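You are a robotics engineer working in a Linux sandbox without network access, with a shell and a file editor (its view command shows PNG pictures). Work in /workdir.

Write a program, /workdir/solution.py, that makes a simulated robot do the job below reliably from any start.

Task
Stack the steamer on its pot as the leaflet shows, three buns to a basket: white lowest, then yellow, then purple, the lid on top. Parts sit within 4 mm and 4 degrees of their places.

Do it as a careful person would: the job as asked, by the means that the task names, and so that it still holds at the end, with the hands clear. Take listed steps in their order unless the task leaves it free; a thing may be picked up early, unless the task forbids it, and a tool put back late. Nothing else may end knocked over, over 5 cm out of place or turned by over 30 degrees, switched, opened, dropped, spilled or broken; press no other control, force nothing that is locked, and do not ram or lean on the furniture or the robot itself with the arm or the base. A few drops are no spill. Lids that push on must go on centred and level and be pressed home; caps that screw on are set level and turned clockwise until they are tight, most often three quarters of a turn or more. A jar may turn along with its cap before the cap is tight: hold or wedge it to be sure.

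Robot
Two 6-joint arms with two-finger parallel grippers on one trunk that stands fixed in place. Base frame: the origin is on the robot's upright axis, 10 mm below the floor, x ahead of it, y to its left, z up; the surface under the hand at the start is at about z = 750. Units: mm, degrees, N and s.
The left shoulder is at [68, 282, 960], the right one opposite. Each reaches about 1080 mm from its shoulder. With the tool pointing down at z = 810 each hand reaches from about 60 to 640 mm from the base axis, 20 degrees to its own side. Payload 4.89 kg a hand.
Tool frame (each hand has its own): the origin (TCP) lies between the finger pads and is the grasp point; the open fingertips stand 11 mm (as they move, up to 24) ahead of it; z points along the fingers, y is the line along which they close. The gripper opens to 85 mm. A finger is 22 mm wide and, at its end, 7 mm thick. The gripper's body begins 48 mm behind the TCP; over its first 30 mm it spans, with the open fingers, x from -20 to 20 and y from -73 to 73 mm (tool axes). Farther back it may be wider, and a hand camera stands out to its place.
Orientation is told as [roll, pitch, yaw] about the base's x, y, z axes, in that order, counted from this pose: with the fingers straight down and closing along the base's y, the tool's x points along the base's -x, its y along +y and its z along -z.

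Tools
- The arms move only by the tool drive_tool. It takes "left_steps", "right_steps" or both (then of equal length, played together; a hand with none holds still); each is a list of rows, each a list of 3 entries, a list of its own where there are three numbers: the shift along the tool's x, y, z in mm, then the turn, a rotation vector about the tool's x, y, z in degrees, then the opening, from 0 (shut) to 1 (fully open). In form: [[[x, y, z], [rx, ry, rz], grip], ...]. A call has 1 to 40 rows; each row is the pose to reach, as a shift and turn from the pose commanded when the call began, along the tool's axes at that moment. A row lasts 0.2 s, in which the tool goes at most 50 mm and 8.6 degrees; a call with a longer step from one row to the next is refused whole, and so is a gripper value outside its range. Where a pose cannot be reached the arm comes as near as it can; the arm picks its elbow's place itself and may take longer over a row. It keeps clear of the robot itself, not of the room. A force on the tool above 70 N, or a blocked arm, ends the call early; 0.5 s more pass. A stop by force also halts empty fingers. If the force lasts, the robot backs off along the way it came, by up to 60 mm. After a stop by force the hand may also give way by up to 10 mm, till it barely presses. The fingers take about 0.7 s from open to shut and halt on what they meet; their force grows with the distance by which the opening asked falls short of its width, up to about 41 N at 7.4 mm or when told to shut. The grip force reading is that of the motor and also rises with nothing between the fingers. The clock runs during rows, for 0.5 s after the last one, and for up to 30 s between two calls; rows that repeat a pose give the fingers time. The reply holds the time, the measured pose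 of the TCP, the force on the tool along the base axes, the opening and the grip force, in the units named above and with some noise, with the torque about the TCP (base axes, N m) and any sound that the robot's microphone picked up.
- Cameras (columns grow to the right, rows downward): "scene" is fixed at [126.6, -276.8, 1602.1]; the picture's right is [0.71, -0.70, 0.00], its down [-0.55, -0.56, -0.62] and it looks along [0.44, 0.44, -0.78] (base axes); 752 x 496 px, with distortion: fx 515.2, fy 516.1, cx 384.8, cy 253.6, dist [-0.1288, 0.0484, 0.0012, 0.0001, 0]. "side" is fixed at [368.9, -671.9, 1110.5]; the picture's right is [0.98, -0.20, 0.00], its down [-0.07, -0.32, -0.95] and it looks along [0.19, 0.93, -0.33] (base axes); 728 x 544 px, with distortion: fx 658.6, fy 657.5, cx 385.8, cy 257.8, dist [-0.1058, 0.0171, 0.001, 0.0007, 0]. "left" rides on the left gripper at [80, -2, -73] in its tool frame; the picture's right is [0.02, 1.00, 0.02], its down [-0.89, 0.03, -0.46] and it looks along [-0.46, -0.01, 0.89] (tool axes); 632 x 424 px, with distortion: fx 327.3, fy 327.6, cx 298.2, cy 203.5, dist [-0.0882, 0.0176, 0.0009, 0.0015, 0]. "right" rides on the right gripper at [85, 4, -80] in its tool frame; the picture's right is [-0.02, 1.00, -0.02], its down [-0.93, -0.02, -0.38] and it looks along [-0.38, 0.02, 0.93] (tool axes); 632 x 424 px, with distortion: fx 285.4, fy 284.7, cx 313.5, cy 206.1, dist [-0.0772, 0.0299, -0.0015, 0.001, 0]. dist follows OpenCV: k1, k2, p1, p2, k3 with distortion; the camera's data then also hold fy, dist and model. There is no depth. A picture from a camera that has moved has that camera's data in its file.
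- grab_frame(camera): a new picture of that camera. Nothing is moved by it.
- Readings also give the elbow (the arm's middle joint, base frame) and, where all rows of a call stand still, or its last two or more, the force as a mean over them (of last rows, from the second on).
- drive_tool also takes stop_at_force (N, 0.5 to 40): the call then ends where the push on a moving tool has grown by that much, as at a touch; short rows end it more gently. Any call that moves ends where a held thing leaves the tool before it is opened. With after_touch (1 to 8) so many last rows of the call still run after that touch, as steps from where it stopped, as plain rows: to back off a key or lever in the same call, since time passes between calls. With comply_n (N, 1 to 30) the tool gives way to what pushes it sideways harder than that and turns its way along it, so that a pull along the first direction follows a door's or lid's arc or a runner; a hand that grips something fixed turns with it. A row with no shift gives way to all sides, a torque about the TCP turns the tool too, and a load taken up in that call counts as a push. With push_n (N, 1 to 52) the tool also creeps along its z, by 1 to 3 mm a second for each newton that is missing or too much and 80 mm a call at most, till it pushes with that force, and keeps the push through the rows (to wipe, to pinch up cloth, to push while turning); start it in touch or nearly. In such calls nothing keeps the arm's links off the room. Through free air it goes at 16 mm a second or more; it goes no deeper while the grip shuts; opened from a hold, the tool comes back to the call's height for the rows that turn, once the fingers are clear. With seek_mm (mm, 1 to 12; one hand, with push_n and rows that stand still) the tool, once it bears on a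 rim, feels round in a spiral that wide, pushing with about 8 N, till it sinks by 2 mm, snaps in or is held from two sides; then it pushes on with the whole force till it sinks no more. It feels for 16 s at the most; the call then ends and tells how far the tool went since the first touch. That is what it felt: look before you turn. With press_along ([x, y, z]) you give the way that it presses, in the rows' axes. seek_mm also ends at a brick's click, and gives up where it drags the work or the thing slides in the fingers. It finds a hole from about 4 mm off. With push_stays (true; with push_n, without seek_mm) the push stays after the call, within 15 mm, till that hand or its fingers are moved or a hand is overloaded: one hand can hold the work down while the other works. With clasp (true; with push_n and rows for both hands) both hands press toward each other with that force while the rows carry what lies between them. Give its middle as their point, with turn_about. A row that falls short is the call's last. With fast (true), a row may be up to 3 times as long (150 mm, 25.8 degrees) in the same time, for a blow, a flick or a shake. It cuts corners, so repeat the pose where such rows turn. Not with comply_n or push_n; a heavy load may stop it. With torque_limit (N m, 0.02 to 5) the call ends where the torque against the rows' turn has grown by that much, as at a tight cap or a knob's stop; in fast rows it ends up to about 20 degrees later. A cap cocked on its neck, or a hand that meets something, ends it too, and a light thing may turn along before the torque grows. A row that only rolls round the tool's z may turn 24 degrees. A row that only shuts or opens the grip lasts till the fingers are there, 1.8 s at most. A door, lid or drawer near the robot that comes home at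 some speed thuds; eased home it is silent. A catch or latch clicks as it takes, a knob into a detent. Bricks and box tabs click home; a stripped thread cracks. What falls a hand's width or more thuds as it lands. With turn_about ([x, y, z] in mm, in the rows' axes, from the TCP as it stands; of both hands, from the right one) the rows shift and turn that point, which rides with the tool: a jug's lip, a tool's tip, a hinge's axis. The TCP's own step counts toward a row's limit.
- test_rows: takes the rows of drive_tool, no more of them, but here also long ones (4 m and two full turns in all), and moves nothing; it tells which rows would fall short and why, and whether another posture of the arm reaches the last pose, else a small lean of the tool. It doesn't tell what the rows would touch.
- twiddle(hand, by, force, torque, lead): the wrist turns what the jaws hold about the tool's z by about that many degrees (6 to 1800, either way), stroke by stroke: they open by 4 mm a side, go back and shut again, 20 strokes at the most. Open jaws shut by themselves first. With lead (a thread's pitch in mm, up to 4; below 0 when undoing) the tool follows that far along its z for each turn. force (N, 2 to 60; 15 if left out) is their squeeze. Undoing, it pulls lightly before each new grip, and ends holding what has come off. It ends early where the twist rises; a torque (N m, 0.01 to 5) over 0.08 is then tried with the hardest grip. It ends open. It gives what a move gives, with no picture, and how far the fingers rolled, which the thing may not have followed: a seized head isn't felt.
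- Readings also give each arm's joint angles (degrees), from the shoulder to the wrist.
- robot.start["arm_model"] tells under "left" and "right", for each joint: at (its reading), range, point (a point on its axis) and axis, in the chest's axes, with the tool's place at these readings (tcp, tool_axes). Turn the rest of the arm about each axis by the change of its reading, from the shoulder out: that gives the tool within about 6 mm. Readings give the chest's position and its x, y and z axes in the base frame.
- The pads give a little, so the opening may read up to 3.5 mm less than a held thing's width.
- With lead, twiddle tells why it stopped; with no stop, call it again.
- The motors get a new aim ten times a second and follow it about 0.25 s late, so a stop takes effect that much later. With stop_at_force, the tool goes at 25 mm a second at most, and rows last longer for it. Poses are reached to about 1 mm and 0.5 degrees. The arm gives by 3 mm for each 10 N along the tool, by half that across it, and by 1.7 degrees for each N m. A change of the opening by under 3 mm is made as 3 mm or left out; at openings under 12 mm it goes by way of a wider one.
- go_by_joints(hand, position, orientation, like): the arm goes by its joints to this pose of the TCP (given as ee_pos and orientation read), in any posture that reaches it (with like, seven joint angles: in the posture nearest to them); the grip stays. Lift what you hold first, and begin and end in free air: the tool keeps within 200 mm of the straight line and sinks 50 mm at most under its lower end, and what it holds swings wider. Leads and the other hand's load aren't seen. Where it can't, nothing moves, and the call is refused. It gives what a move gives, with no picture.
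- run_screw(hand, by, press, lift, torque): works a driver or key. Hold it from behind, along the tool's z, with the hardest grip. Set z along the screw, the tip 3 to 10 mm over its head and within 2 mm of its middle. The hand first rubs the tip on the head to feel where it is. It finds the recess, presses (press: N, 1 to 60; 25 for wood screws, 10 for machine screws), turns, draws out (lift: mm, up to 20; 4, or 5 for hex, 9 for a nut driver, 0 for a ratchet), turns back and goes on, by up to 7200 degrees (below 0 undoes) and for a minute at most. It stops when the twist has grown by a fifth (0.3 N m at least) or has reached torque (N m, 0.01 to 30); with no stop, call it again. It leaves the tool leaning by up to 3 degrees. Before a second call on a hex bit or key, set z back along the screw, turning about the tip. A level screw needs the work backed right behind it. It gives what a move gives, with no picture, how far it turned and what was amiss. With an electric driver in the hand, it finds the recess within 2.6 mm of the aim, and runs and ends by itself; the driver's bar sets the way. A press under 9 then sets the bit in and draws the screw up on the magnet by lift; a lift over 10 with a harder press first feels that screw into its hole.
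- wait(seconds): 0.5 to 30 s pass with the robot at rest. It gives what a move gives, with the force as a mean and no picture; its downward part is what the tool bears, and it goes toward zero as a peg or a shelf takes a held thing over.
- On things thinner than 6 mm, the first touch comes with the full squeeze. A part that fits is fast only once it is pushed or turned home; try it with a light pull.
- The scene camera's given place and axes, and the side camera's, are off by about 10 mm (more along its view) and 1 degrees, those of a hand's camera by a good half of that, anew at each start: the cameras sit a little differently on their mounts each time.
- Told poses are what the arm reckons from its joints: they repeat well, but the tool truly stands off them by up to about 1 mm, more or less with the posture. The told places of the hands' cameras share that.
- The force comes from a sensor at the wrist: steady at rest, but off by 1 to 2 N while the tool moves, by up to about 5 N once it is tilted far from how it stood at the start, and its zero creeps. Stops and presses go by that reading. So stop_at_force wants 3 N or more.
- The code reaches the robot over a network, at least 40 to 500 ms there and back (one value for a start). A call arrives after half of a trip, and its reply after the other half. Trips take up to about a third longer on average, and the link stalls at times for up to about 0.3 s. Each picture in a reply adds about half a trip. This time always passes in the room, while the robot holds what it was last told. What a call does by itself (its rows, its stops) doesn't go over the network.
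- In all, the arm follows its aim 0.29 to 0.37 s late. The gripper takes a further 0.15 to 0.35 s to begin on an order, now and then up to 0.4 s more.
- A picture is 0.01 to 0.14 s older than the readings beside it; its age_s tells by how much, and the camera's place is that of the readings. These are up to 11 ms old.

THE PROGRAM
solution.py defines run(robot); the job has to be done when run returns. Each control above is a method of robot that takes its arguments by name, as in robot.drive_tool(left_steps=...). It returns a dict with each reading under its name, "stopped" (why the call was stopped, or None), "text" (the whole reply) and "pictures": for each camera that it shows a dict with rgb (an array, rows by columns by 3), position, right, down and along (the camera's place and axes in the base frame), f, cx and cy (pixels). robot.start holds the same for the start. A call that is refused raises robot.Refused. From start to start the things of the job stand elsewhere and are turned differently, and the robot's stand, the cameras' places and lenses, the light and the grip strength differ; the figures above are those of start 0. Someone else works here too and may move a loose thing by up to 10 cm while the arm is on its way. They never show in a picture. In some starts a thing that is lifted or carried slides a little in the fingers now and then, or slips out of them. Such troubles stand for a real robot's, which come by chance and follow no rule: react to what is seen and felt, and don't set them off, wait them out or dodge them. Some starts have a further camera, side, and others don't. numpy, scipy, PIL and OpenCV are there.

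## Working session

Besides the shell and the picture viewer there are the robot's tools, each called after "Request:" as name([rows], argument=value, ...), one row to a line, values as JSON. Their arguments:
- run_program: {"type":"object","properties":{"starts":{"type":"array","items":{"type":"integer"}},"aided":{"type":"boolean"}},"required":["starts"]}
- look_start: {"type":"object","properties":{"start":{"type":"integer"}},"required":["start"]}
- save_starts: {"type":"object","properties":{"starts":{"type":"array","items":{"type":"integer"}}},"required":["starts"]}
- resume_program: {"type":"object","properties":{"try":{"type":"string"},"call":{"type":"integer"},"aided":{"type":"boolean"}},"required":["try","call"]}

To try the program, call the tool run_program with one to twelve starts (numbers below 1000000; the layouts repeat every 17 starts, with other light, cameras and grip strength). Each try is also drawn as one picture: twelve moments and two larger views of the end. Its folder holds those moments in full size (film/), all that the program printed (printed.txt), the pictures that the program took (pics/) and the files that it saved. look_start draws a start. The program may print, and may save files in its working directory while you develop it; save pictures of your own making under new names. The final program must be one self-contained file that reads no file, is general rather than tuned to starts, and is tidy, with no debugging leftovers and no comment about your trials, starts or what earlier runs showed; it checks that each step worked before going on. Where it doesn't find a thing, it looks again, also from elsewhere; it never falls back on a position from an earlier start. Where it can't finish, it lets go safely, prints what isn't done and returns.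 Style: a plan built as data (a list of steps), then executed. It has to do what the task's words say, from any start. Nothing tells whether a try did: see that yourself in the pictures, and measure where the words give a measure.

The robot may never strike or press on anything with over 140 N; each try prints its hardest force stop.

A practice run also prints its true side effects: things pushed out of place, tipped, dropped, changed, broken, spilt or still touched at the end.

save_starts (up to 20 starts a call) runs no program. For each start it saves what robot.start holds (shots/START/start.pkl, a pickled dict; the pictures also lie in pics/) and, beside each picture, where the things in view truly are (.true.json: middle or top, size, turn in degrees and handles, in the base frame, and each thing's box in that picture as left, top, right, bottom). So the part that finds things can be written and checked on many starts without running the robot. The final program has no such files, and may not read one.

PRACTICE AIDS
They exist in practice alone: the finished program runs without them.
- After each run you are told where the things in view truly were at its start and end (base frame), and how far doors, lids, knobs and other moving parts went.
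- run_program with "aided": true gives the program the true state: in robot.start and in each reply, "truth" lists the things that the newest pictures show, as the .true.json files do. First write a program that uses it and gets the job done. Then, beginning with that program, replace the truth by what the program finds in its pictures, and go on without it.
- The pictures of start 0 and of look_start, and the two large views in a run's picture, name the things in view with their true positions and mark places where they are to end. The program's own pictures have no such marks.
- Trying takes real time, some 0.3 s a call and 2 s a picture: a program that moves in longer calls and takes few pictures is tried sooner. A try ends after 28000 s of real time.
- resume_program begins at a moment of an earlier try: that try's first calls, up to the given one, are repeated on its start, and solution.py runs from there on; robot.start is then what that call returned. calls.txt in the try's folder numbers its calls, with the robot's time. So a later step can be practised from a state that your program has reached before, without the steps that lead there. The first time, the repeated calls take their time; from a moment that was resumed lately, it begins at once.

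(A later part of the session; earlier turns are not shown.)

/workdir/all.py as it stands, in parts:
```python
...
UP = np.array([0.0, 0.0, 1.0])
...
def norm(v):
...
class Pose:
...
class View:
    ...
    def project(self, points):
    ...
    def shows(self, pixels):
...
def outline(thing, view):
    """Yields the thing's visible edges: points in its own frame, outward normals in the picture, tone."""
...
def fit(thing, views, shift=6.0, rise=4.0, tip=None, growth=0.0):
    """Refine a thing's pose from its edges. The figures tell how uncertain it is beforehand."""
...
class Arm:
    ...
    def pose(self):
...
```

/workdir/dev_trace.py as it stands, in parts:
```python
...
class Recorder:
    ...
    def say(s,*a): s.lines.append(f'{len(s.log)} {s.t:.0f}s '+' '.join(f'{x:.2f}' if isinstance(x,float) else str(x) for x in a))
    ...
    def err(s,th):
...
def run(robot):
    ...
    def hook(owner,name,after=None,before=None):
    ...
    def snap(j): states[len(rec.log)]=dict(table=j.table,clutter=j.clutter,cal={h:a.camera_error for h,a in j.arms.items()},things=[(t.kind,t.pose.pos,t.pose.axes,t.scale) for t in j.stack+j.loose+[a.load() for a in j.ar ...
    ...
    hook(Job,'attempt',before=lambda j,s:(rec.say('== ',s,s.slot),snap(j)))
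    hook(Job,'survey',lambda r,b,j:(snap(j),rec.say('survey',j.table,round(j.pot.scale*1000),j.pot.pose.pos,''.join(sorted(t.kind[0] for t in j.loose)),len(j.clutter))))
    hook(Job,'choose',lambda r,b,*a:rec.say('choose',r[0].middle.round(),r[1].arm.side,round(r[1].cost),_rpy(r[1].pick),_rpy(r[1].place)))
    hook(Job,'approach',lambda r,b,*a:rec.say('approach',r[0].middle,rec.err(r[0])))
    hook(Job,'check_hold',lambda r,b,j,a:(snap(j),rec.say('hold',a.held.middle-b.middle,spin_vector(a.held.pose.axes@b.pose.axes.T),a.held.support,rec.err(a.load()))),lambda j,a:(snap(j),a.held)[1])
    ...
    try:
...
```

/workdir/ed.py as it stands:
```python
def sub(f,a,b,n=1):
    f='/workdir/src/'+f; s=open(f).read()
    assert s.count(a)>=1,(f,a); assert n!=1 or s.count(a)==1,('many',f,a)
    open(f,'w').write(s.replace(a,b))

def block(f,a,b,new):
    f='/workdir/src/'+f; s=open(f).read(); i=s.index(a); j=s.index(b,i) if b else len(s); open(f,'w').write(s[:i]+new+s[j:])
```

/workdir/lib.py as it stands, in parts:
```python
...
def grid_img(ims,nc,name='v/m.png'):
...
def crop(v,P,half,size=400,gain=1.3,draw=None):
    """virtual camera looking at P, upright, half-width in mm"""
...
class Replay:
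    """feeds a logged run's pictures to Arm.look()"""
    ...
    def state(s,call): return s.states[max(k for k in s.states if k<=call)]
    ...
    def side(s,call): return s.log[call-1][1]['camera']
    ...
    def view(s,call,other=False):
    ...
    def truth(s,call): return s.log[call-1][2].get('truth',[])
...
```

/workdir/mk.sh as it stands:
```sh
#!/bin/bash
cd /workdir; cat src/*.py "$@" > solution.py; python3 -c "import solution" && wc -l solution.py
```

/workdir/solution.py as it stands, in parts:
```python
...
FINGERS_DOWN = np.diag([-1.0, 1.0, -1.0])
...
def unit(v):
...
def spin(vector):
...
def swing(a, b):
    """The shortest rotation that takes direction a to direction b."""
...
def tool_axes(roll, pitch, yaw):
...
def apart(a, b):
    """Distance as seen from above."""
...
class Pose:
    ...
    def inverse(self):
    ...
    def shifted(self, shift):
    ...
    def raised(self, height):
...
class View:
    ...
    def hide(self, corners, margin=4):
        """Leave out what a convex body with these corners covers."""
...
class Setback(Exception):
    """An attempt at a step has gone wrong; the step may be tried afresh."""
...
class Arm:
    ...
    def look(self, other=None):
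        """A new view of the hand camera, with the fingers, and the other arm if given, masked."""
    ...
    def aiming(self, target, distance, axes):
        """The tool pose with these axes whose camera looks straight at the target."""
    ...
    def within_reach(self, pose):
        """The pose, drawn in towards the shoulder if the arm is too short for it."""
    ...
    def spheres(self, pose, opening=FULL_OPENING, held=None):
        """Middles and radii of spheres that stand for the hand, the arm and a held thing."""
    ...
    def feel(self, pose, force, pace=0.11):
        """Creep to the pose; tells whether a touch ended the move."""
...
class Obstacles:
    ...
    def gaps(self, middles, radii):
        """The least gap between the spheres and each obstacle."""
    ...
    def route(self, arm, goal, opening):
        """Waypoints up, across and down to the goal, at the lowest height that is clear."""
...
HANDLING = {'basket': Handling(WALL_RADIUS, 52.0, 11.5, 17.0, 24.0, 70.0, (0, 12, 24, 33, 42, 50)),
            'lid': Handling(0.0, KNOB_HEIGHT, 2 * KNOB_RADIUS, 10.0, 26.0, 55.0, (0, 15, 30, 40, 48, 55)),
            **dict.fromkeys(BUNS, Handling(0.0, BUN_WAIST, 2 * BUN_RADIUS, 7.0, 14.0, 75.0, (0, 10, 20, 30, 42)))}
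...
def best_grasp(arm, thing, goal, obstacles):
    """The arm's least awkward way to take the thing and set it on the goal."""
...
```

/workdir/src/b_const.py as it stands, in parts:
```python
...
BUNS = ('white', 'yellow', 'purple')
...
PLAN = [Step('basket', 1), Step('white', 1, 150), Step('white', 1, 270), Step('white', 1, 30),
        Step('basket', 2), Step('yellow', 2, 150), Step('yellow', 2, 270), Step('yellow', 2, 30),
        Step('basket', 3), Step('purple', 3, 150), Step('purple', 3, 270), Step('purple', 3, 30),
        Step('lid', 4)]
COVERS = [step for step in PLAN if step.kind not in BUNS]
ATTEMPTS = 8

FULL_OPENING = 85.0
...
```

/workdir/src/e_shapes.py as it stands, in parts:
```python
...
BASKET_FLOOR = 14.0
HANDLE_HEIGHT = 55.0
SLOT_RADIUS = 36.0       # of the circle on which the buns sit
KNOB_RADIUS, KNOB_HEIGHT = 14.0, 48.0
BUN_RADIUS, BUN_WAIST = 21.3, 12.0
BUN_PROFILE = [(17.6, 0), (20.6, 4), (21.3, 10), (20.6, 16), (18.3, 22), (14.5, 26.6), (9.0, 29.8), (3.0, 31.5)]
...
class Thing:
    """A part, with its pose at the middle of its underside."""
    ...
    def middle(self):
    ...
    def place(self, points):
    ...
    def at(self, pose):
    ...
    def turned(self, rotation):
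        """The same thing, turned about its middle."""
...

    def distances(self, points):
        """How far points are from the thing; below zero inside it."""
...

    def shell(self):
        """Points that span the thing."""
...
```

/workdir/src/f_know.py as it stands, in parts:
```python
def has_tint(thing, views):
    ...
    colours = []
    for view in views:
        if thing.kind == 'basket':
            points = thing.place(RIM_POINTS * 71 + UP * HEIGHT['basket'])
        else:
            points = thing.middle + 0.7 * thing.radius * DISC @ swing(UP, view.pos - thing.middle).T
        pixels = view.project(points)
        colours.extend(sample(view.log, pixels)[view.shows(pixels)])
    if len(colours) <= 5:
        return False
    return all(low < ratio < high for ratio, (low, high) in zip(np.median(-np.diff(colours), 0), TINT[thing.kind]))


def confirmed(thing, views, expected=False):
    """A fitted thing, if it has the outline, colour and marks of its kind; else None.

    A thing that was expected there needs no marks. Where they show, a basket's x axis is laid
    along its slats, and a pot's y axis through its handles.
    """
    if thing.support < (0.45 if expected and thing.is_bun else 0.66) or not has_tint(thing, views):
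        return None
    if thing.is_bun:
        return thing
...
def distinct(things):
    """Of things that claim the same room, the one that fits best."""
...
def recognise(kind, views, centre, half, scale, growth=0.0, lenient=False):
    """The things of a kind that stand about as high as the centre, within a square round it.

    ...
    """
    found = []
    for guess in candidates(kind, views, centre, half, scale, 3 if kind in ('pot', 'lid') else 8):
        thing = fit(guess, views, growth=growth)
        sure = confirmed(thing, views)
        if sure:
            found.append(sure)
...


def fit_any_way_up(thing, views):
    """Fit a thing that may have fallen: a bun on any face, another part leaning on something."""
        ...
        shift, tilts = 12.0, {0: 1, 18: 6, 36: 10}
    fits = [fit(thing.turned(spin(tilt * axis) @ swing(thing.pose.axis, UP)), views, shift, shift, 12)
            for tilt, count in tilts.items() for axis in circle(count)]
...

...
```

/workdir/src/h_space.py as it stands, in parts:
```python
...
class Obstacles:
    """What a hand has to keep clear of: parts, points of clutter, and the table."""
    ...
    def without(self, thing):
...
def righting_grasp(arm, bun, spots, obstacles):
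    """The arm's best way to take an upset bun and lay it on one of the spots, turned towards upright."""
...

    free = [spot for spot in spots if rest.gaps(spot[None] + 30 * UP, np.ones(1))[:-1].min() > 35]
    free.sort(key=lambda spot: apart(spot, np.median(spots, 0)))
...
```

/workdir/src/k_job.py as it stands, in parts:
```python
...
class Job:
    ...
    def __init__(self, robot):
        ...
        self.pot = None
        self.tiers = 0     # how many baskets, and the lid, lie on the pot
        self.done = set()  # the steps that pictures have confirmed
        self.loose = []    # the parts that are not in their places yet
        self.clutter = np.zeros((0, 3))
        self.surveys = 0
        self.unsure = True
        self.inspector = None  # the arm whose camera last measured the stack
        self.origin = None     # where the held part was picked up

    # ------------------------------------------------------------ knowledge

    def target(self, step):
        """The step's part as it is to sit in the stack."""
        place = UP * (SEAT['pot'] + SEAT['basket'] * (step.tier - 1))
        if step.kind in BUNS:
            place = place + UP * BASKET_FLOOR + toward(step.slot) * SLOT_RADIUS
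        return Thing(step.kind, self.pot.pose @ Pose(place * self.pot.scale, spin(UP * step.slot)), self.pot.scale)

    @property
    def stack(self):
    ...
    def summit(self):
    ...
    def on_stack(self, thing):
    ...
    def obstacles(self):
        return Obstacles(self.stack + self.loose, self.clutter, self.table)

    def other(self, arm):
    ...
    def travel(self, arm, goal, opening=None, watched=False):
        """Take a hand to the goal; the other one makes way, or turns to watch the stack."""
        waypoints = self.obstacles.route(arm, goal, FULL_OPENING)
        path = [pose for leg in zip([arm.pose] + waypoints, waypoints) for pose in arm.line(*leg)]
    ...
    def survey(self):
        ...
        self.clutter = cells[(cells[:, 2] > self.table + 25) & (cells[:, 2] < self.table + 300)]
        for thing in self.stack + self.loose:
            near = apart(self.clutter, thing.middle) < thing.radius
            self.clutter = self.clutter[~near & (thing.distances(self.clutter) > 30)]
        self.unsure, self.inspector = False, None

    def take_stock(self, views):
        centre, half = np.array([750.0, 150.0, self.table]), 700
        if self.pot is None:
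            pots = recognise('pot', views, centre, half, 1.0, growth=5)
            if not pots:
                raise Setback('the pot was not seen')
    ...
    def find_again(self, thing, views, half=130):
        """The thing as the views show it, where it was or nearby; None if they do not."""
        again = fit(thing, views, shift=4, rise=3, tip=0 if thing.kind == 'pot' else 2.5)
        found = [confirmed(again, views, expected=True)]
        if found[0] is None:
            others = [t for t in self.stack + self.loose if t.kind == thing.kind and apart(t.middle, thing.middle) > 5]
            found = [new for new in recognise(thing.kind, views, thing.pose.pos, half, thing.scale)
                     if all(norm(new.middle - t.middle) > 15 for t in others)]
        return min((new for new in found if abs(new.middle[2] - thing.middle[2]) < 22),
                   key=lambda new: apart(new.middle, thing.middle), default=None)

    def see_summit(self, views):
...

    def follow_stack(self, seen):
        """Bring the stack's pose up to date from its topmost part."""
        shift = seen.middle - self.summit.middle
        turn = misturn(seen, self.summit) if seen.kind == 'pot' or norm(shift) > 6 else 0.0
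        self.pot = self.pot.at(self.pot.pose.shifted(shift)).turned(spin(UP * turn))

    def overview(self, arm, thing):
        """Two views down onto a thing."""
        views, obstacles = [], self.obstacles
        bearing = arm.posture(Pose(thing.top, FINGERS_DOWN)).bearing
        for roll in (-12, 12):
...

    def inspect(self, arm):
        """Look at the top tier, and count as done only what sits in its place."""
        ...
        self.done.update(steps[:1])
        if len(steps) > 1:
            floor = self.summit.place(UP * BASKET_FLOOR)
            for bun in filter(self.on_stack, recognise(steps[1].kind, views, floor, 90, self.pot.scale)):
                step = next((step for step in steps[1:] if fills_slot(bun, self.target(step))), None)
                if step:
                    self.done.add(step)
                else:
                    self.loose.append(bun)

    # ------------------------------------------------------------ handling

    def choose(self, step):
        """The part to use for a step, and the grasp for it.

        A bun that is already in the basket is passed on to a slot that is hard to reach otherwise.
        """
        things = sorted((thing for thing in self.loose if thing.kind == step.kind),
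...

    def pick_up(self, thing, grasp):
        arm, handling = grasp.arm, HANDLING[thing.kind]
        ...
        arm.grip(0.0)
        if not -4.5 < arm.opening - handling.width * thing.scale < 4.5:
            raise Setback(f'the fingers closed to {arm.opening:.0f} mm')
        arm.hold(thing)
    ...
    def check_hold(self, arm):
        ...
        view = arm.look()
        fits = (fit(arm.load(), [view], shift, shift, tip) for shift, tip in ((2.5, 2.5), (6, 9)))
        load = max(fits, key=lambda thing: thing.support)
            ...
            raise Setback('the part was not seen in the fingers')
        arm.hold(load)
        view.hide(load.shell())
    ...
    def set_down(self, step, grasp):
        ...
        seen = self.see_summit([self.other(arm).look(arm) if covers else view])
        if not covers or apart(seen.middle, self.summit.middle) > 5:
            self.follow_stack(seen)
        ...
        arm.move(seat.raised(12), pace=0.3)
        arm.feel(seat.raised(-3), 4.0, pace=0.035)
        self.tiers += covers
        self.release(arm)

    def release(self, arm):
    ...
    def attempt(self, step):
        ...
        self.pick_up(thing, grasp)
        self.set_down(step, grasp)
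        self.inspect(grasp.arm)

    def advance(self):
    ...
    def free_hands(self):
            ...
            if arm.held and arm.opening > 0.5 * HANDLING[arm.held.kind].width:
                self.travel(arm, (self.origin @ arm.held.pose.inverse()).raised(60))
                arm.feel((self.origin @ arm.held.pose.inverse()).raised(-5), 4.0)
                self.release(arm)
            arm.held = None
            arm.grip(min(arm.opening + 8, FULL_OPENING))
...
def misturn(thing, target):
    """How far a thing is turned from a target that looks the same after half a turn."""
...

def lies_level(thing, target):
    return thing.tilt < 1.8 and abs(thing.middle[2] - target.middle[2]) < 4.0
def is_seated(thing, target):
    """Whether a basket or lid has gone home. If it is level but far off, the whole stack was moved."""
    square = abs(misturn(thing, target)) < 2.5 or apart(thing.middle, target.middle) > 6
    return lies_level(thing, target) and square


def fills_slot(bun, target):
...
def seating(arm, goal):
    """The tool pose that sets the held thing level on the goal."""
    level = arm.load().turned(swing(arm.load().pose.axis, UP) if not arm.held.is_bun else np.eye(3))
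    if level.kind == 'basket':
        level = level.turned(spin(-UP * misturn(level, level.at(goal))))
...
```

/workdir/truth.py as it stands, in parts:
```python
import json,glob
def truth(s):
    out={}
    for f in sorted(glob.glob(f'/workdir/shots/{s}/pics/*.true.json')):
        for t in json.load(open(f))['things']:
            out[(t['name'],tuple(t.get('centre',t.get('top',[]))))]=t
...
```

```bash
cd /workdir && cat > t20.py <<'E'
from lib import *
import re
rows=[]
for d in('009_start0','009_start14','009_start4'):
    R=Replay(d); C=[int(l.split()[0]) for l in open(R.dir+'/trace.txt') if ' hold ' in l]
    for c in C:
        th=[Thing(k,Pose(p,a),sc) for k,p,a,sc in R.state(c-1)['things']][-1]
        if not th.is_bun: continue
        v=R.view(c); t=min([t for t in R.truth(c) if th.kind in t['name']],key=lambda t:norm(th.middle-t['centre'])); out=[]
        for tip in (0,4,10):
            f=max((fit(th,[v],s,s,tip) for s in (2.5,6)),key=lambda t:t.support); e=f.place(UP*16)-t['centre']; out+= [f.tilt,f.support,norm(e[:2]),e[2]]
        rows.append([t['tilt']]+out)
A=np.array(rows); A=A[A[:,0].argsort()]; print(A[A[:,0]>2]); B=A[A[:,0]<=2]; print(len(B),B.mean(0),B.max(0),B.min(0),sep='\n')
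E
python3 t20.py
```

```text
[[ 3.    0.    0.83  0.09 -0.36  0.3   0.83  0.09 -0.35  0.31  0.83  0.16 -0.53]
 [ 3.    0.    0.76  0.96  0.33  0.74  0.77  1.01  0.42  3.82  0.8   1.02  0.25]
 [ 4.    0.33  0.79  0.64  3.16  0.39  0.79  0.64  3.19  1.05  0.8   0.69  1.9 ]
 [ 4.    0.33  0.83  1.28  2.2   0.27  0.88  1.47  1.75  1.19  0.83  1.33  2.12]
 [18.    0.31  0.77  1.44 -5.79  2.02  0.75  1.42 -6.68  4.57  0.75  1.51 -6.22]
 [18.    0.31  0.8   1.93  0.8   0.88  0.8   1.85  0.75  3.58  0.89  1.84  1.07]]
50
[0.28 0.33 0.83 1.12 0.69 0.79 0.83 1.12 0.81 2.9  0.84 1.11 0.95]
[2.   0.69 0.93 4.94 3.14 1.84 0.93 5.14 3.24 6.4  0.93 3.37 4.66]
[ 0.    0.1   0.63  0.2  -4.05  0.08  0.63  0.1  -1.48  0.53  0.56  0.25 -1.24]
```

```bash
cd /workdir && cat > t20.py <<'E'
from lib import *
rows=[]
for d in('009_start0','009_start14','009_start4'):
    R=Replay(d); C=[int(l.split()[0]) for l in open(R.dir+'/trace.txt') if ' hold ' in l]
    for c in C:
        th=[Thing(k,Pose(p,a),sc) for k,p,a,sc in R.state(c-1)['things']][-1]
        if not th.is_bun: continue
        v=R.view(c); t=min([t for t in R.truth(c) if th.kind in t['name']],key=lambda t:norm(th.middle-t['centre'])); ax=R.arms[R.side(c)].pose.axes
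        F=[th]+[fit(th,[v],s,s,0) for s in (2.5,6)]; E=[(f.place(UP*16)-t['centre'])@ax for f in F]
        rows.append((max(norm(e) for e in E),d[4:],c,t['tilt'],E,[round(f.support,2) for f in F[1:]],v,F))
rows.sort(key=lambda r:-r[0]); ims=[]
for r in rows[:8]:
    print(*r[1:4],*[e.round(1) for e in r[4]],*r[5]); v,F=r[6:]
    ims.append(crop(v,F[0].middle,34,260,1.1,[([p for p in f.place(next(outline(f,v))[0]) if v.shows(v.project(p[None]))[0]],col) for f,col in zip(F[1:],((255,0,0),(0,255,255)))]))
E=np.array([r[4] for r in rows]); print(np.median(E,0),np.median(abs(E),0))
grid_img(ims,4)
E
python3 t20.py
```

```text
start4 131 18 [-1.4  1.5  6. ] [1.2 1.1 0.6] [ 1.8  1.1 -0.2] 0.76 0.8
start4 128 18 [ 1.2  0.4 -0.9] [1.1 1.3 1.1] [-1.5  1.3  5.6] 0.69 0.77
start0 211 0 [0.5 0.  0.6] [ 0.9  0.1 -0.5] [ 3.6  0.5 -4.6] 0.5 0.67
start4 108 0 [-1.3  0.   0.3] [-0.8 -0.6  0.4] [ 2.2 -0.7 -4.7] 0.71 0.68
start4 170 4 [ 2.  -1.2 -4.6] [ 1.5 -0.6 -2.8] [ 1.  -0.7 -2. ] 0.79 0.79
start0 126 1 [ 1.1 -0.1  0.1] [0.4 0.6 0. ] [-1.8  0.3  3.7] 0.64 0.66
start14 302 0 [ 2.4  0.7 -2.4] [ 1.3  0.5 -1.4] [ 1.2  0.6 -1.3] 0.79 0.79
start0 129 1 [-1.   0.6  3.2] [ 1.1  0.9 -0.1] [ 1.5  0.9 -0.7] 0.85 0.85
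[[ 0.63 -0.04 -0.56]
 [ 0.73 -0.19 -0.67]
 [ 0.73 -0.23 -0.89]] [[0.68 0.45 0.83]
 [0.84 0.57 0.86]
 [0.98 0.67 1.18]]
```

View /workdir/v/m.png

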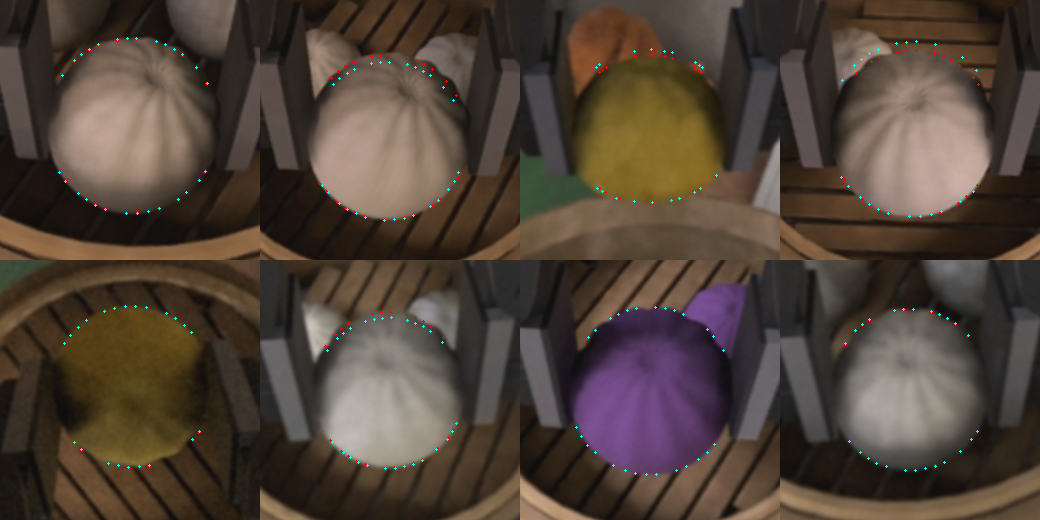

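```bash
cd /workdir && python3 - <<'E'
from ed import *
f='k_job.py'
sub('b_const.py','ATTEMPTS = 8','ATTEMPTS = 10')
sub('e_shapes.py',"SLOT_RADIUS = 36.0       # of the circle on which the buns sit\n","SLOT_RADIUS = 36.0       # of the circle on which the buns sit\nSEAT_PLAY = 2.0          # how far a tier can stand off the one below\n")
sub(f,'''        self.tiers = 0     # how many baskets, and the lid, lie on the pot
        self.done = set()  # the steps that pictures have confirmed
        self.loose = []    # the parts that are not in their places yet
        self.clutter = np.zeros((0, 3))
        self.surveys = 0
        self.unsure = True
        self.inspector = None  # the arm whose camera last measured the stack
        self.origin = None     # where the held part was picked up
''','''        self.tiers = 0           # how many baskets, and the lid, lie on the pot
        self.sway = np.zeros(3)  # how far the top tier stands off the pot's axis
        self.done = set()        # the steps that pictures have confirmed
        self.loose = []          # the parts that are not in their places yet
        self.spots = None        # where the parts first stood: places that bear a thing and have room
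        self.clutter = np.zeros((0, 3))
        self.surveys = 0
        self.unsure = True
        self.inspector = None    # the arm whose camera last measured the stack
        self.origin = None       # where the held part was picked up
''')
sub(f,'''        """The step's part as it is to sit in the stack."""
''','''        """The step's part as it is to sit in the stack; a new tier comes as near to the pot's axis as it can."""
''')
sub(f,'''        return Thing(step.kind, self.pot.pose @ Pose(place * self.pot.scale, spin(UP * step.slot)), self.pot.scale)
''','''        pose = self.pot.pose @ Pose(place * self.pot.scale, spin(UP * step.slot))
        sway = max(norm(self.sway) - SEAT_PLAY * (step.tier > self.tiers), 0) * unit(self.sway)
        return Thing(step.kind, pose.shifted(sway), self.pot.scale)
''')
sub(f,'self.obstacles.route(arm, goal, FULL_OPENING)','self.obstacles.route(arm, goal)')
sub(f,'obstacles.route(arm, goal, FULL_OPENING)','obstacles.route(arm, goal)')
sub(f,'''        for thing in self.stack + self.loose:
            near = apart(self.clutter, thing.middle) < thing.radius
            self.clutter = self.clutter[~near & (thing.distances(self.clutter) > 30)]
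        self.unsure, self.inspector = False, None
''','''        for thing in self.stack + self.loose:
            if not thing.doubtful:
                self.explain_clutter(thing)
        self.unsure, self.inspector = False, None

    def explain_clutter(self, thing):
        """Drop the points of clutter that belong to a known part."""
        near = apart(self.clutter, thing.middle) < thing.radius
        self.clutter = self.clutter[~near & (thing.distances(self.clutter) > (15 if thing.is_bun else 30))]
''')
sub(f,'''        found = []
        for kind in dict.fromkeys(step.kind for step in self.todo):
            found += recognise(kind, views, centre + 6 * UP, half, self.pot.scale)
        self.loose = distinct(thing for thing in found if not self.on_stack(thing))
''','''        for view in views:
            view.hide(np.vstack([self.pot.shell(), self.summit.shell()]), 1)
        found = []
        for kind, needed in Counter(step.kind for step in self.todo).items():
            things = [thing for thing in recognise(kind, views, centre + 6 * UP, half, self.pot.scale, lenient=True)
                      if not self.on_stack(thing)]
            sure = [thing for thing in things if not thing.doubtful]
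            found += sure if len(sure) >= needed else things
        if self.spots is None:
            self.loose = distinct(found)
            self.spots = np.array([thing.pose.pos for thing in [self.pot] + self.loose if not thing.doubtful])
        else:
            self.loose = [self.recall(thing) for thing in distinct(found)]

    def recall(self, thing):
        """A bun that has stayed in its place lies as it did; any other may have rolled over."""
        if not thing.is_bun:
            return thing
        return next((old for old in self.loose if old.kind == thing.kind and apart(old.middle, thing.middle) < 4),
                    replace(thing, doubtful=True))
''')
sub(f,'''        again = fit(thing, views, shift=4, rise=3, tip=0 if thing.kind == 'pot' else 2.5)
        found = [confirmed(again, views, expected=True)]
        if found[0] is None:
            others = [t for t in self.stack + self.loose if t.kind == thing.kind and apart(t.middle, thing.middle) > 5]
            found = [new for new in recognise(thing.kind, views, thing.pose.pos, half, thing.scale)
                     if all(norm(new.middle - t.middle) > 15 for t in others)]
        return min((new for new in found if abs(new.middle[2] - thing.middle[2]) < 22),
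                   key=lambda new: apart(new.middle, thing.middle), default=None)
''','''        again = confirmed(fit(thing, views, shift=4, rise=3), views, expected=True)
        found = [again] if again else self.strangers(thing, views, half)
        return next((new for new in found if abs(new.middle[2] - thing.middle[2]) < 22), None)

    def strangers(self, thing, views, half, lenient=False):
        """What the views show of a thing's kind round it, nearest first, without the other known parts."""
        others = [t for t in self.stack + self.loose
                  if t.kind == thing.kind and not t.doubtful and apart(t.middle, thing.middle) > 5]
        found = recognise(thing.kind, views, thing.upright().pose.pos, half, thing.scale, lenient=lenient)
        return sorted((new for new in found if all(norm(new.middle - t.middle) > 15 for t in others)),
                      key=lambda new: apart(new.middle, thing.middle))
''')
sub('e_shapes.py','''    def distances(self, points):''','''    def upright(self):
        return self.turned(swing(self.pose.axis, UP))

    def distances(self, points):''')
sub('f_know.py','thing.turned(spin(tilt * axis) @ swing(thing.pose.axis, UP))','thing.upright().turned(spin(tilt * axis))')
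block(f,'    def follow_stack(','    def overview(','''    def follow_stack(self, seen):
        """Bring the stack up to date from its topmost part. A small shift is play between the tiers."""
        shift = seen.middle - self.summit.middle
        if seen.kind == 'pot' or has_moved(seen, self.summit):
            self.pot = self.pot.at(self.pot.pose.shifted(shift)).turned(spin(UP * misturn(seen, self.summit)))
        else:
            self.pot = self.pot.at(self.pot.pose.raised(shift[2]))
            self.sway = self.sway + shift * [1, 1, 0]

''')
sub(f,'''    def inspect(self, arm):''','''    def look_round(self, thing):
        """Close views of a thing from above and from those sides where there is room."""
        arm = self.arms['left' if thing.middle[1] > self.pot.middle[1] + 60 else 'right']
        bearing = arm.posture(Pose(thing.middle, FINGERS_DOWN)).bearing
        obstacles, rest, views = self.obstacles, self.obstacles.without(thing), []
        open_air = np.linspace(arm.base, self.spots, 12)
        for side, slant in ((-80, -20), (0, -20), (0, 22), (80, -20)):
            options = []
            for turn, steeper, farther in itertools.product((0, -20, 20, -40, 40), (0, 12, 24), (0, 60, 120)):
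                axes = tool_axes(0, slant + steeper, bearing + side + turn)
                pose = arm.within_reach(arm.aiming(thing.middle, 180 + thing.radius + farther, axes))
                posture, eye = arm.posture(pose), pose.place(arm.mount.pos)
                if posture.possible and obstacles.gaps(*arm.spheres(pose)).min() > 22:
                    hidden = rest.gaps(np.linspace(thing.middle, eye, 20)[3:], np.full(17, 15.0)).min()
                    astray = apart(open_air, posture.joints[-1]).min()
                    options.append((0.3 * abs(turn) + steeper + 0.15 * farther + 3 * max(-hidden, 0)
                                    + 0.4 * posture.exposure + max(astray - 130, 0), pose))
            cost, pose = min(options, key=lambda option: option[0], default=(math.inf, None))
            if cost < 120:
                self.travel(arm, pose, FULL_OPENING)
                views.append(arm.look(self.other(arm)))
        return views

    def examine(self, thing):
        """Settle whether a doubtful thing is a part, and how it lies."""
        views = self.look_round(thing)
        self.loose.remove(thing)
        if len(views) < 2:
            views += self.overview(self.arms['left' if thing.middle[1] > 0 else 'right'], thing)
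        guesses = [thing] + self.strangers(thing, views, thing.radius + 70, lenient=True)[:1]
        best = max((fit_any_way_up(guess, views) for guess in guesses), key=lambda t: t.support)
        if best.is_bun and best.tilt < 9:
            best = best.upright()
        if confirmed(best, views, expected=best.is_bun):
            self.loose.append(replace(confirmed(best, views, expected=True), doubtful=False))
            self.explain_clutter(best)

    def inspect(self, arm):''')
block(f,'        if len(steps) > 1:\n            floor','    # ------------------------------------------------------------ handling','''        if len(steps) > 1:
            self.check_buns(steps[1:], views)

    def check_buns(self, steps, views):
        floor = self.summit.place(UP * BASKET_FLOOR)
        buns = list(filter(self.on_stack, recognise(steps[0].kind, views, floor, 90, self.pot.scale, lenient=True)))
        outside = sum(thing.kind == steps[0].kind and not thing.doubtful for thing in self.loose)
        for count, bun in enumerate(buns, outside):
            step = min(steps, key=lambda s: apart(bun.middle, self.target(s).middle))
            if bun.support > 0.55 and fills_slot(bun, self.target(step)):
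                self.done.add(step)
            elif not bun.doubtful or count < len(steps):
                astray = norm(bun.middle - self.target(step).middle) > 8
                self.loose.append(replace(bun, doubtful=bun.doubtful or astray))

''')
block(f,'    def choose(','    def pick_up(','''    def parts_for(self, step):
        """The parts that a step can use. One that lies on the stack comes before all others."""
        while True:
            things = [thing for thing in self.loose if thing.kind == step.kind]
            things = list(filter(self.on_stack, things)) or things
            if not things:
                raise Setback('the part was not seen')
            sure = [thing for thing in things if not thing.doubtful]
            if sure:
                return sorted(sure, key=lambda thing: apart(thing.middle, self.pot.middle))
            self.examine(max(things, key=lambda thing: thing.support))

    def choose(self, step):
        """The part to use for a step, and the grasp for it.

        A bun that is already in the basket is passed on to a slot that is hard to reach otherwise.
        """
        sources = [(thing, None) for thing in self.parts_for(step)]
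        if step.kind in BUNS and not any(thing.is_upset or self.on_stack(thing) for thing, _ in sources):
            sources += [(self.target(s), s) for s in PLAN[:PLAN.index(step)] if s.kind == step.kind]
        options, goal, obstacles = [], self.target(step).pose, self.obstacles
        sides = ('right', 'left') if step.kind in BUNS else ('left', 'right')
        for side, (thing, vacated) in itertools.product(sides, sources):
            if thing.is_upset:
                grasp = righting_grasp(self.arms[side], thing, self.spots, obstacles)
            else:
                grasp = best_grasp(self.arms[side], thing, goal, obstacles)
            options.append((grasp.cost + 15 * sides.index(side) + 40 * bool(vacated), thing, vacated, grasp))
            if options[-1][0] < 40:
                break
        cost, thing, vacated, grasp = min(options, key=lambda option: option[0])
        if cost > 1200:
            raise Setback('no hand can get at the part')
        if vacated:
            self.done.remove(vacated)
            self.loose.append(thing)
        return thing, grasp

    def approach(self, step):
        """Hover over a part for the step until a fresh picture agrees with the plan."""
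        for _ in range(4):
            thing, grasp = self.choose(step)
            arm, handling = grasp.arm, HANDLING[step.kind]
            self.travel(arm, grasp.pick.raised(handling.hover), handling.width * thing.scale + handling.play)
            views, largest = [arm.look()], 0.0
            hold = thing.pose.inverse() @ grasp.pick
            for near in self.loose:
                if near is thing or (not near.doubtful and near.distances(grasp.pick.pos[None])[0] < 60):
                    again = self.find_again(near, views)
                    if again is None and near is thing:
                        raise Setback('the part is no longer where it was')
                    if again is not None:
                        change = norm(again.shell() - near.shell()).max()
                        near.pose, near.doubtful = again.pose, near.is_bun and change > 12
                        largest = max(largest, change)
            if largest < 7:
                return thing, replace(grasp, pick=thing.pose @ hold)
        raise Setback('the part does not stay in one place')

''')
sub(f,'''        if not -4.5 < arm.opening - handling.width * thing.scale < 4.5:
''','''        if not -4.5 - 10 * thing.is_upset < arm.opening - handling.width * thing.scale < 4.5:
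''')
block(f,"        fits = (fit(arm.load(), [view]","        arm.hold(load)",'''        is_bun = arm.held.is_bun
        steady, slid = (fit(arm.load(), [view], shift, shift, 0 if is_bun else tip) for shift, tip in ((2, 2.5), (6, 9)))
        load = slid if slid.support > steady.support + 0.2 * is_bun else steady
        if load.support < (0.4 if is_bun else 0.5):
            raise Setback('the part was not seen in the fingers')
''')
sub(f,'''        if not covers or apart(seen.middle, self.summit.middle) > 5:''','''        if not covers or has_moved(seen, self.summit):''')
sub(f,'''        arm.feel(seat.raised(-3), 4.0, pace=0.035)
        self.tiers += covers
        self.release(arm)
''','''        if not arm.feel(seat.raised(-9), 4.0, pace=0.03):
            raise Setback('nothing bears the part')
        if arm.pose.pos[2] - seat.pos[2] > (5.5 if covers else 10):
            raise Setback('the part does not go home')
        self.tiers += covers
        self.release(arm)

    def lay_aside(self, arm, pose):
        """Lay the held part on the table, where it will be looked at again before it is used."""
        self.travel(arm, pose.raised(60))
        if not (arm.feel(pose.raised(15), 6.0) or arm.feel(pose.raised(-25), 4.0, pace=0.04)):
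            raise Setback('nothing bears the part')
        self.loose.append(replace(arm.load(), doubtful=True))
        self.release(arm)
''')
sub(f,'''        self.set_down(step, grasp)
        self.inspect(grasp.arm)
''','''        if thing.is_upset:
            self.lay_aside(grasp.arm, grasp.place)
        else:
            self.set_down(step, grasp)
            self.inspect(grasp.arm)
''')
sub(f,'''                self.travel(arm, (self.origin @ arm.held.pose.inverse()).raised(60))
                arm.feel((self.origin @ arm.held.pose.inverse()).raised(-5), 4.0)
                self.release(arm)
''','''                self.lay_aside(arm, self.origin @ arm.held.pose.inverse())
''')
sub(f,'''def lies_level(''','''def has_moved(thing, target):
    return apart(thing.middle, target.middle) > 6


def lies_level(''')
sub(f,'''    square = abs(misturn(thing, target)) < 2.5 or apart(thing.middle, target.middle) > 6
    return lies_level(thing, target) and square
''','''    return lies_level(thing, target) and (abs(misturn(thing, target)) < 2.5 or has_moved(thing, target))
''')
sub(f,'''    level = arm.load().turned(swing(arm.load().pose.axis, UP) if not arm.held.is_bun else np.eye(3))
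''','''    level = arm.load() if arm.held.is_bun else arm.load().upright()
''')
s=open('dev_trace.py').read()
s=s.replace("    hook(Job,'approach'","    hook(Job,'examine',lambda r,b,j,t:rec.say('examine',t.kind,t.middle.round(),t.support,*(('->',j.loose[-1].support,rec.err(j.loose[-1])) if len(j.loose)==b else ['REJECT'])),lambda j,t:(snap(j),len(j.loose))[1])\n    hook(Job,'approach'")
s=s.replace("sorted(t.kind[0] for t in j.loose)","sorted(t.kind[0].upper() if t.doubtful else t.kind[0] for t in j.loose)")
open('dev_trace.py','w').write(s)
E
cat > tr.sh <<'E'
#!/bin/bash
for d in /workdir/runs/$1*; do echo "## $(basename $d) $(tail -1 $d/trace.txt | cut -d' ' -f1,2)"; grep -E "${2:-PRINT|STOP|TEXT|MISSED|CRASH|NONE|survey|examine|Error|File}" $d/trace.txt | grep -v 'is stacked' | cut -c1-${3:-150} | head -${4:-25}; done
E
chmod +x tr.sh; ./mk.sh dev_trace.py; python3 -m pyflakes solution.py 2>&1 | head
```

```text
1569 solution.py
python3.13: No module named pyflakes
```

```bash
cd /workdir && python3 - <<'E'
from ed import *
sub('h_space.py','if rest.gaps(spot[None] + 30 * UP, np.ones(1))[:-1].min() > 35]','if all(apart(spot, t.middle) > t.radius + 35 for t in rest.things)]')
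sub('k_job.py','''        return Obstacles(self.stack + self.loose, self.clutter, self.table)''','''        return Obstacles(self.stack + [t for t in self.loose if t.is_bun or not t.doubtful], self.clutter, self.table)''')
E
cat > lint.py <<'E'
import ast,builtins,sys,re
src=open(sys.argv[1]).read(); T=ast.parse(src)
defs={n.name for n in ast.walk(T) if isinstance(n,(ast.FunctionDef,ast.ClassDef))}|{n.id for n in ast.walk(T) if isinstance(n,ast.Name) and isinstance(n.ctx,ast.Store)}|{n.arg for n in ast.walk(T) if isinstance(n,ast.arg)}|{(a.asname or a.name) for n in ast.walk(T) if isinstance(n,(ast.Import,ast.ImportFrom)) for a in n.names}|{n.name for n in ast.walk(T) if isinstance(n,ast.ExceptHandler)}
loads={n.id for n in ast.walk(T) if isinstance(n,ast.Name) and isinstance(n.ctx,ast.Load)}; attrs={n.attr for n in ast.walk(T) if isinstance(n,ast.Attribute) and isinstance(n.ctx,ast.Load)}
print('undefined',loads-defs-set(dir(builtins))); print('unused',defs-loads-attrs-{'_','run',None})
for f in ast.walk(T):
    if isinstance(f,ast.FunctionDef):
        s={n.id for n in ast.walk(f) if isinstance(n,ast.Name) and isinstance(n.ctx,ast.Store)}|{n.arg for n in ast.walk(f) if isinstance(n,ast.arg)}; l={n.id for n in ast.walk(f) if isinstance(n,ast.Name) and isinstance(n.ctx,ast.Load)}
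        if s-l-{'_','self'}: print('unused local',f.name,s-l-{'_','self'})
print('long',[i+1 for i,l in enumerate(src.split('\n')) if len(l)>120])
E
./mk.sh; python3 lint.py solution.py; ./mk.sh dev_trace.py
```

```text
1512 solution.py
undefined set()
unused {'__init__', '__str__', '__matmul__'}
unused local overview {'obstacles'}
long [1393]
1569 solution.py
```

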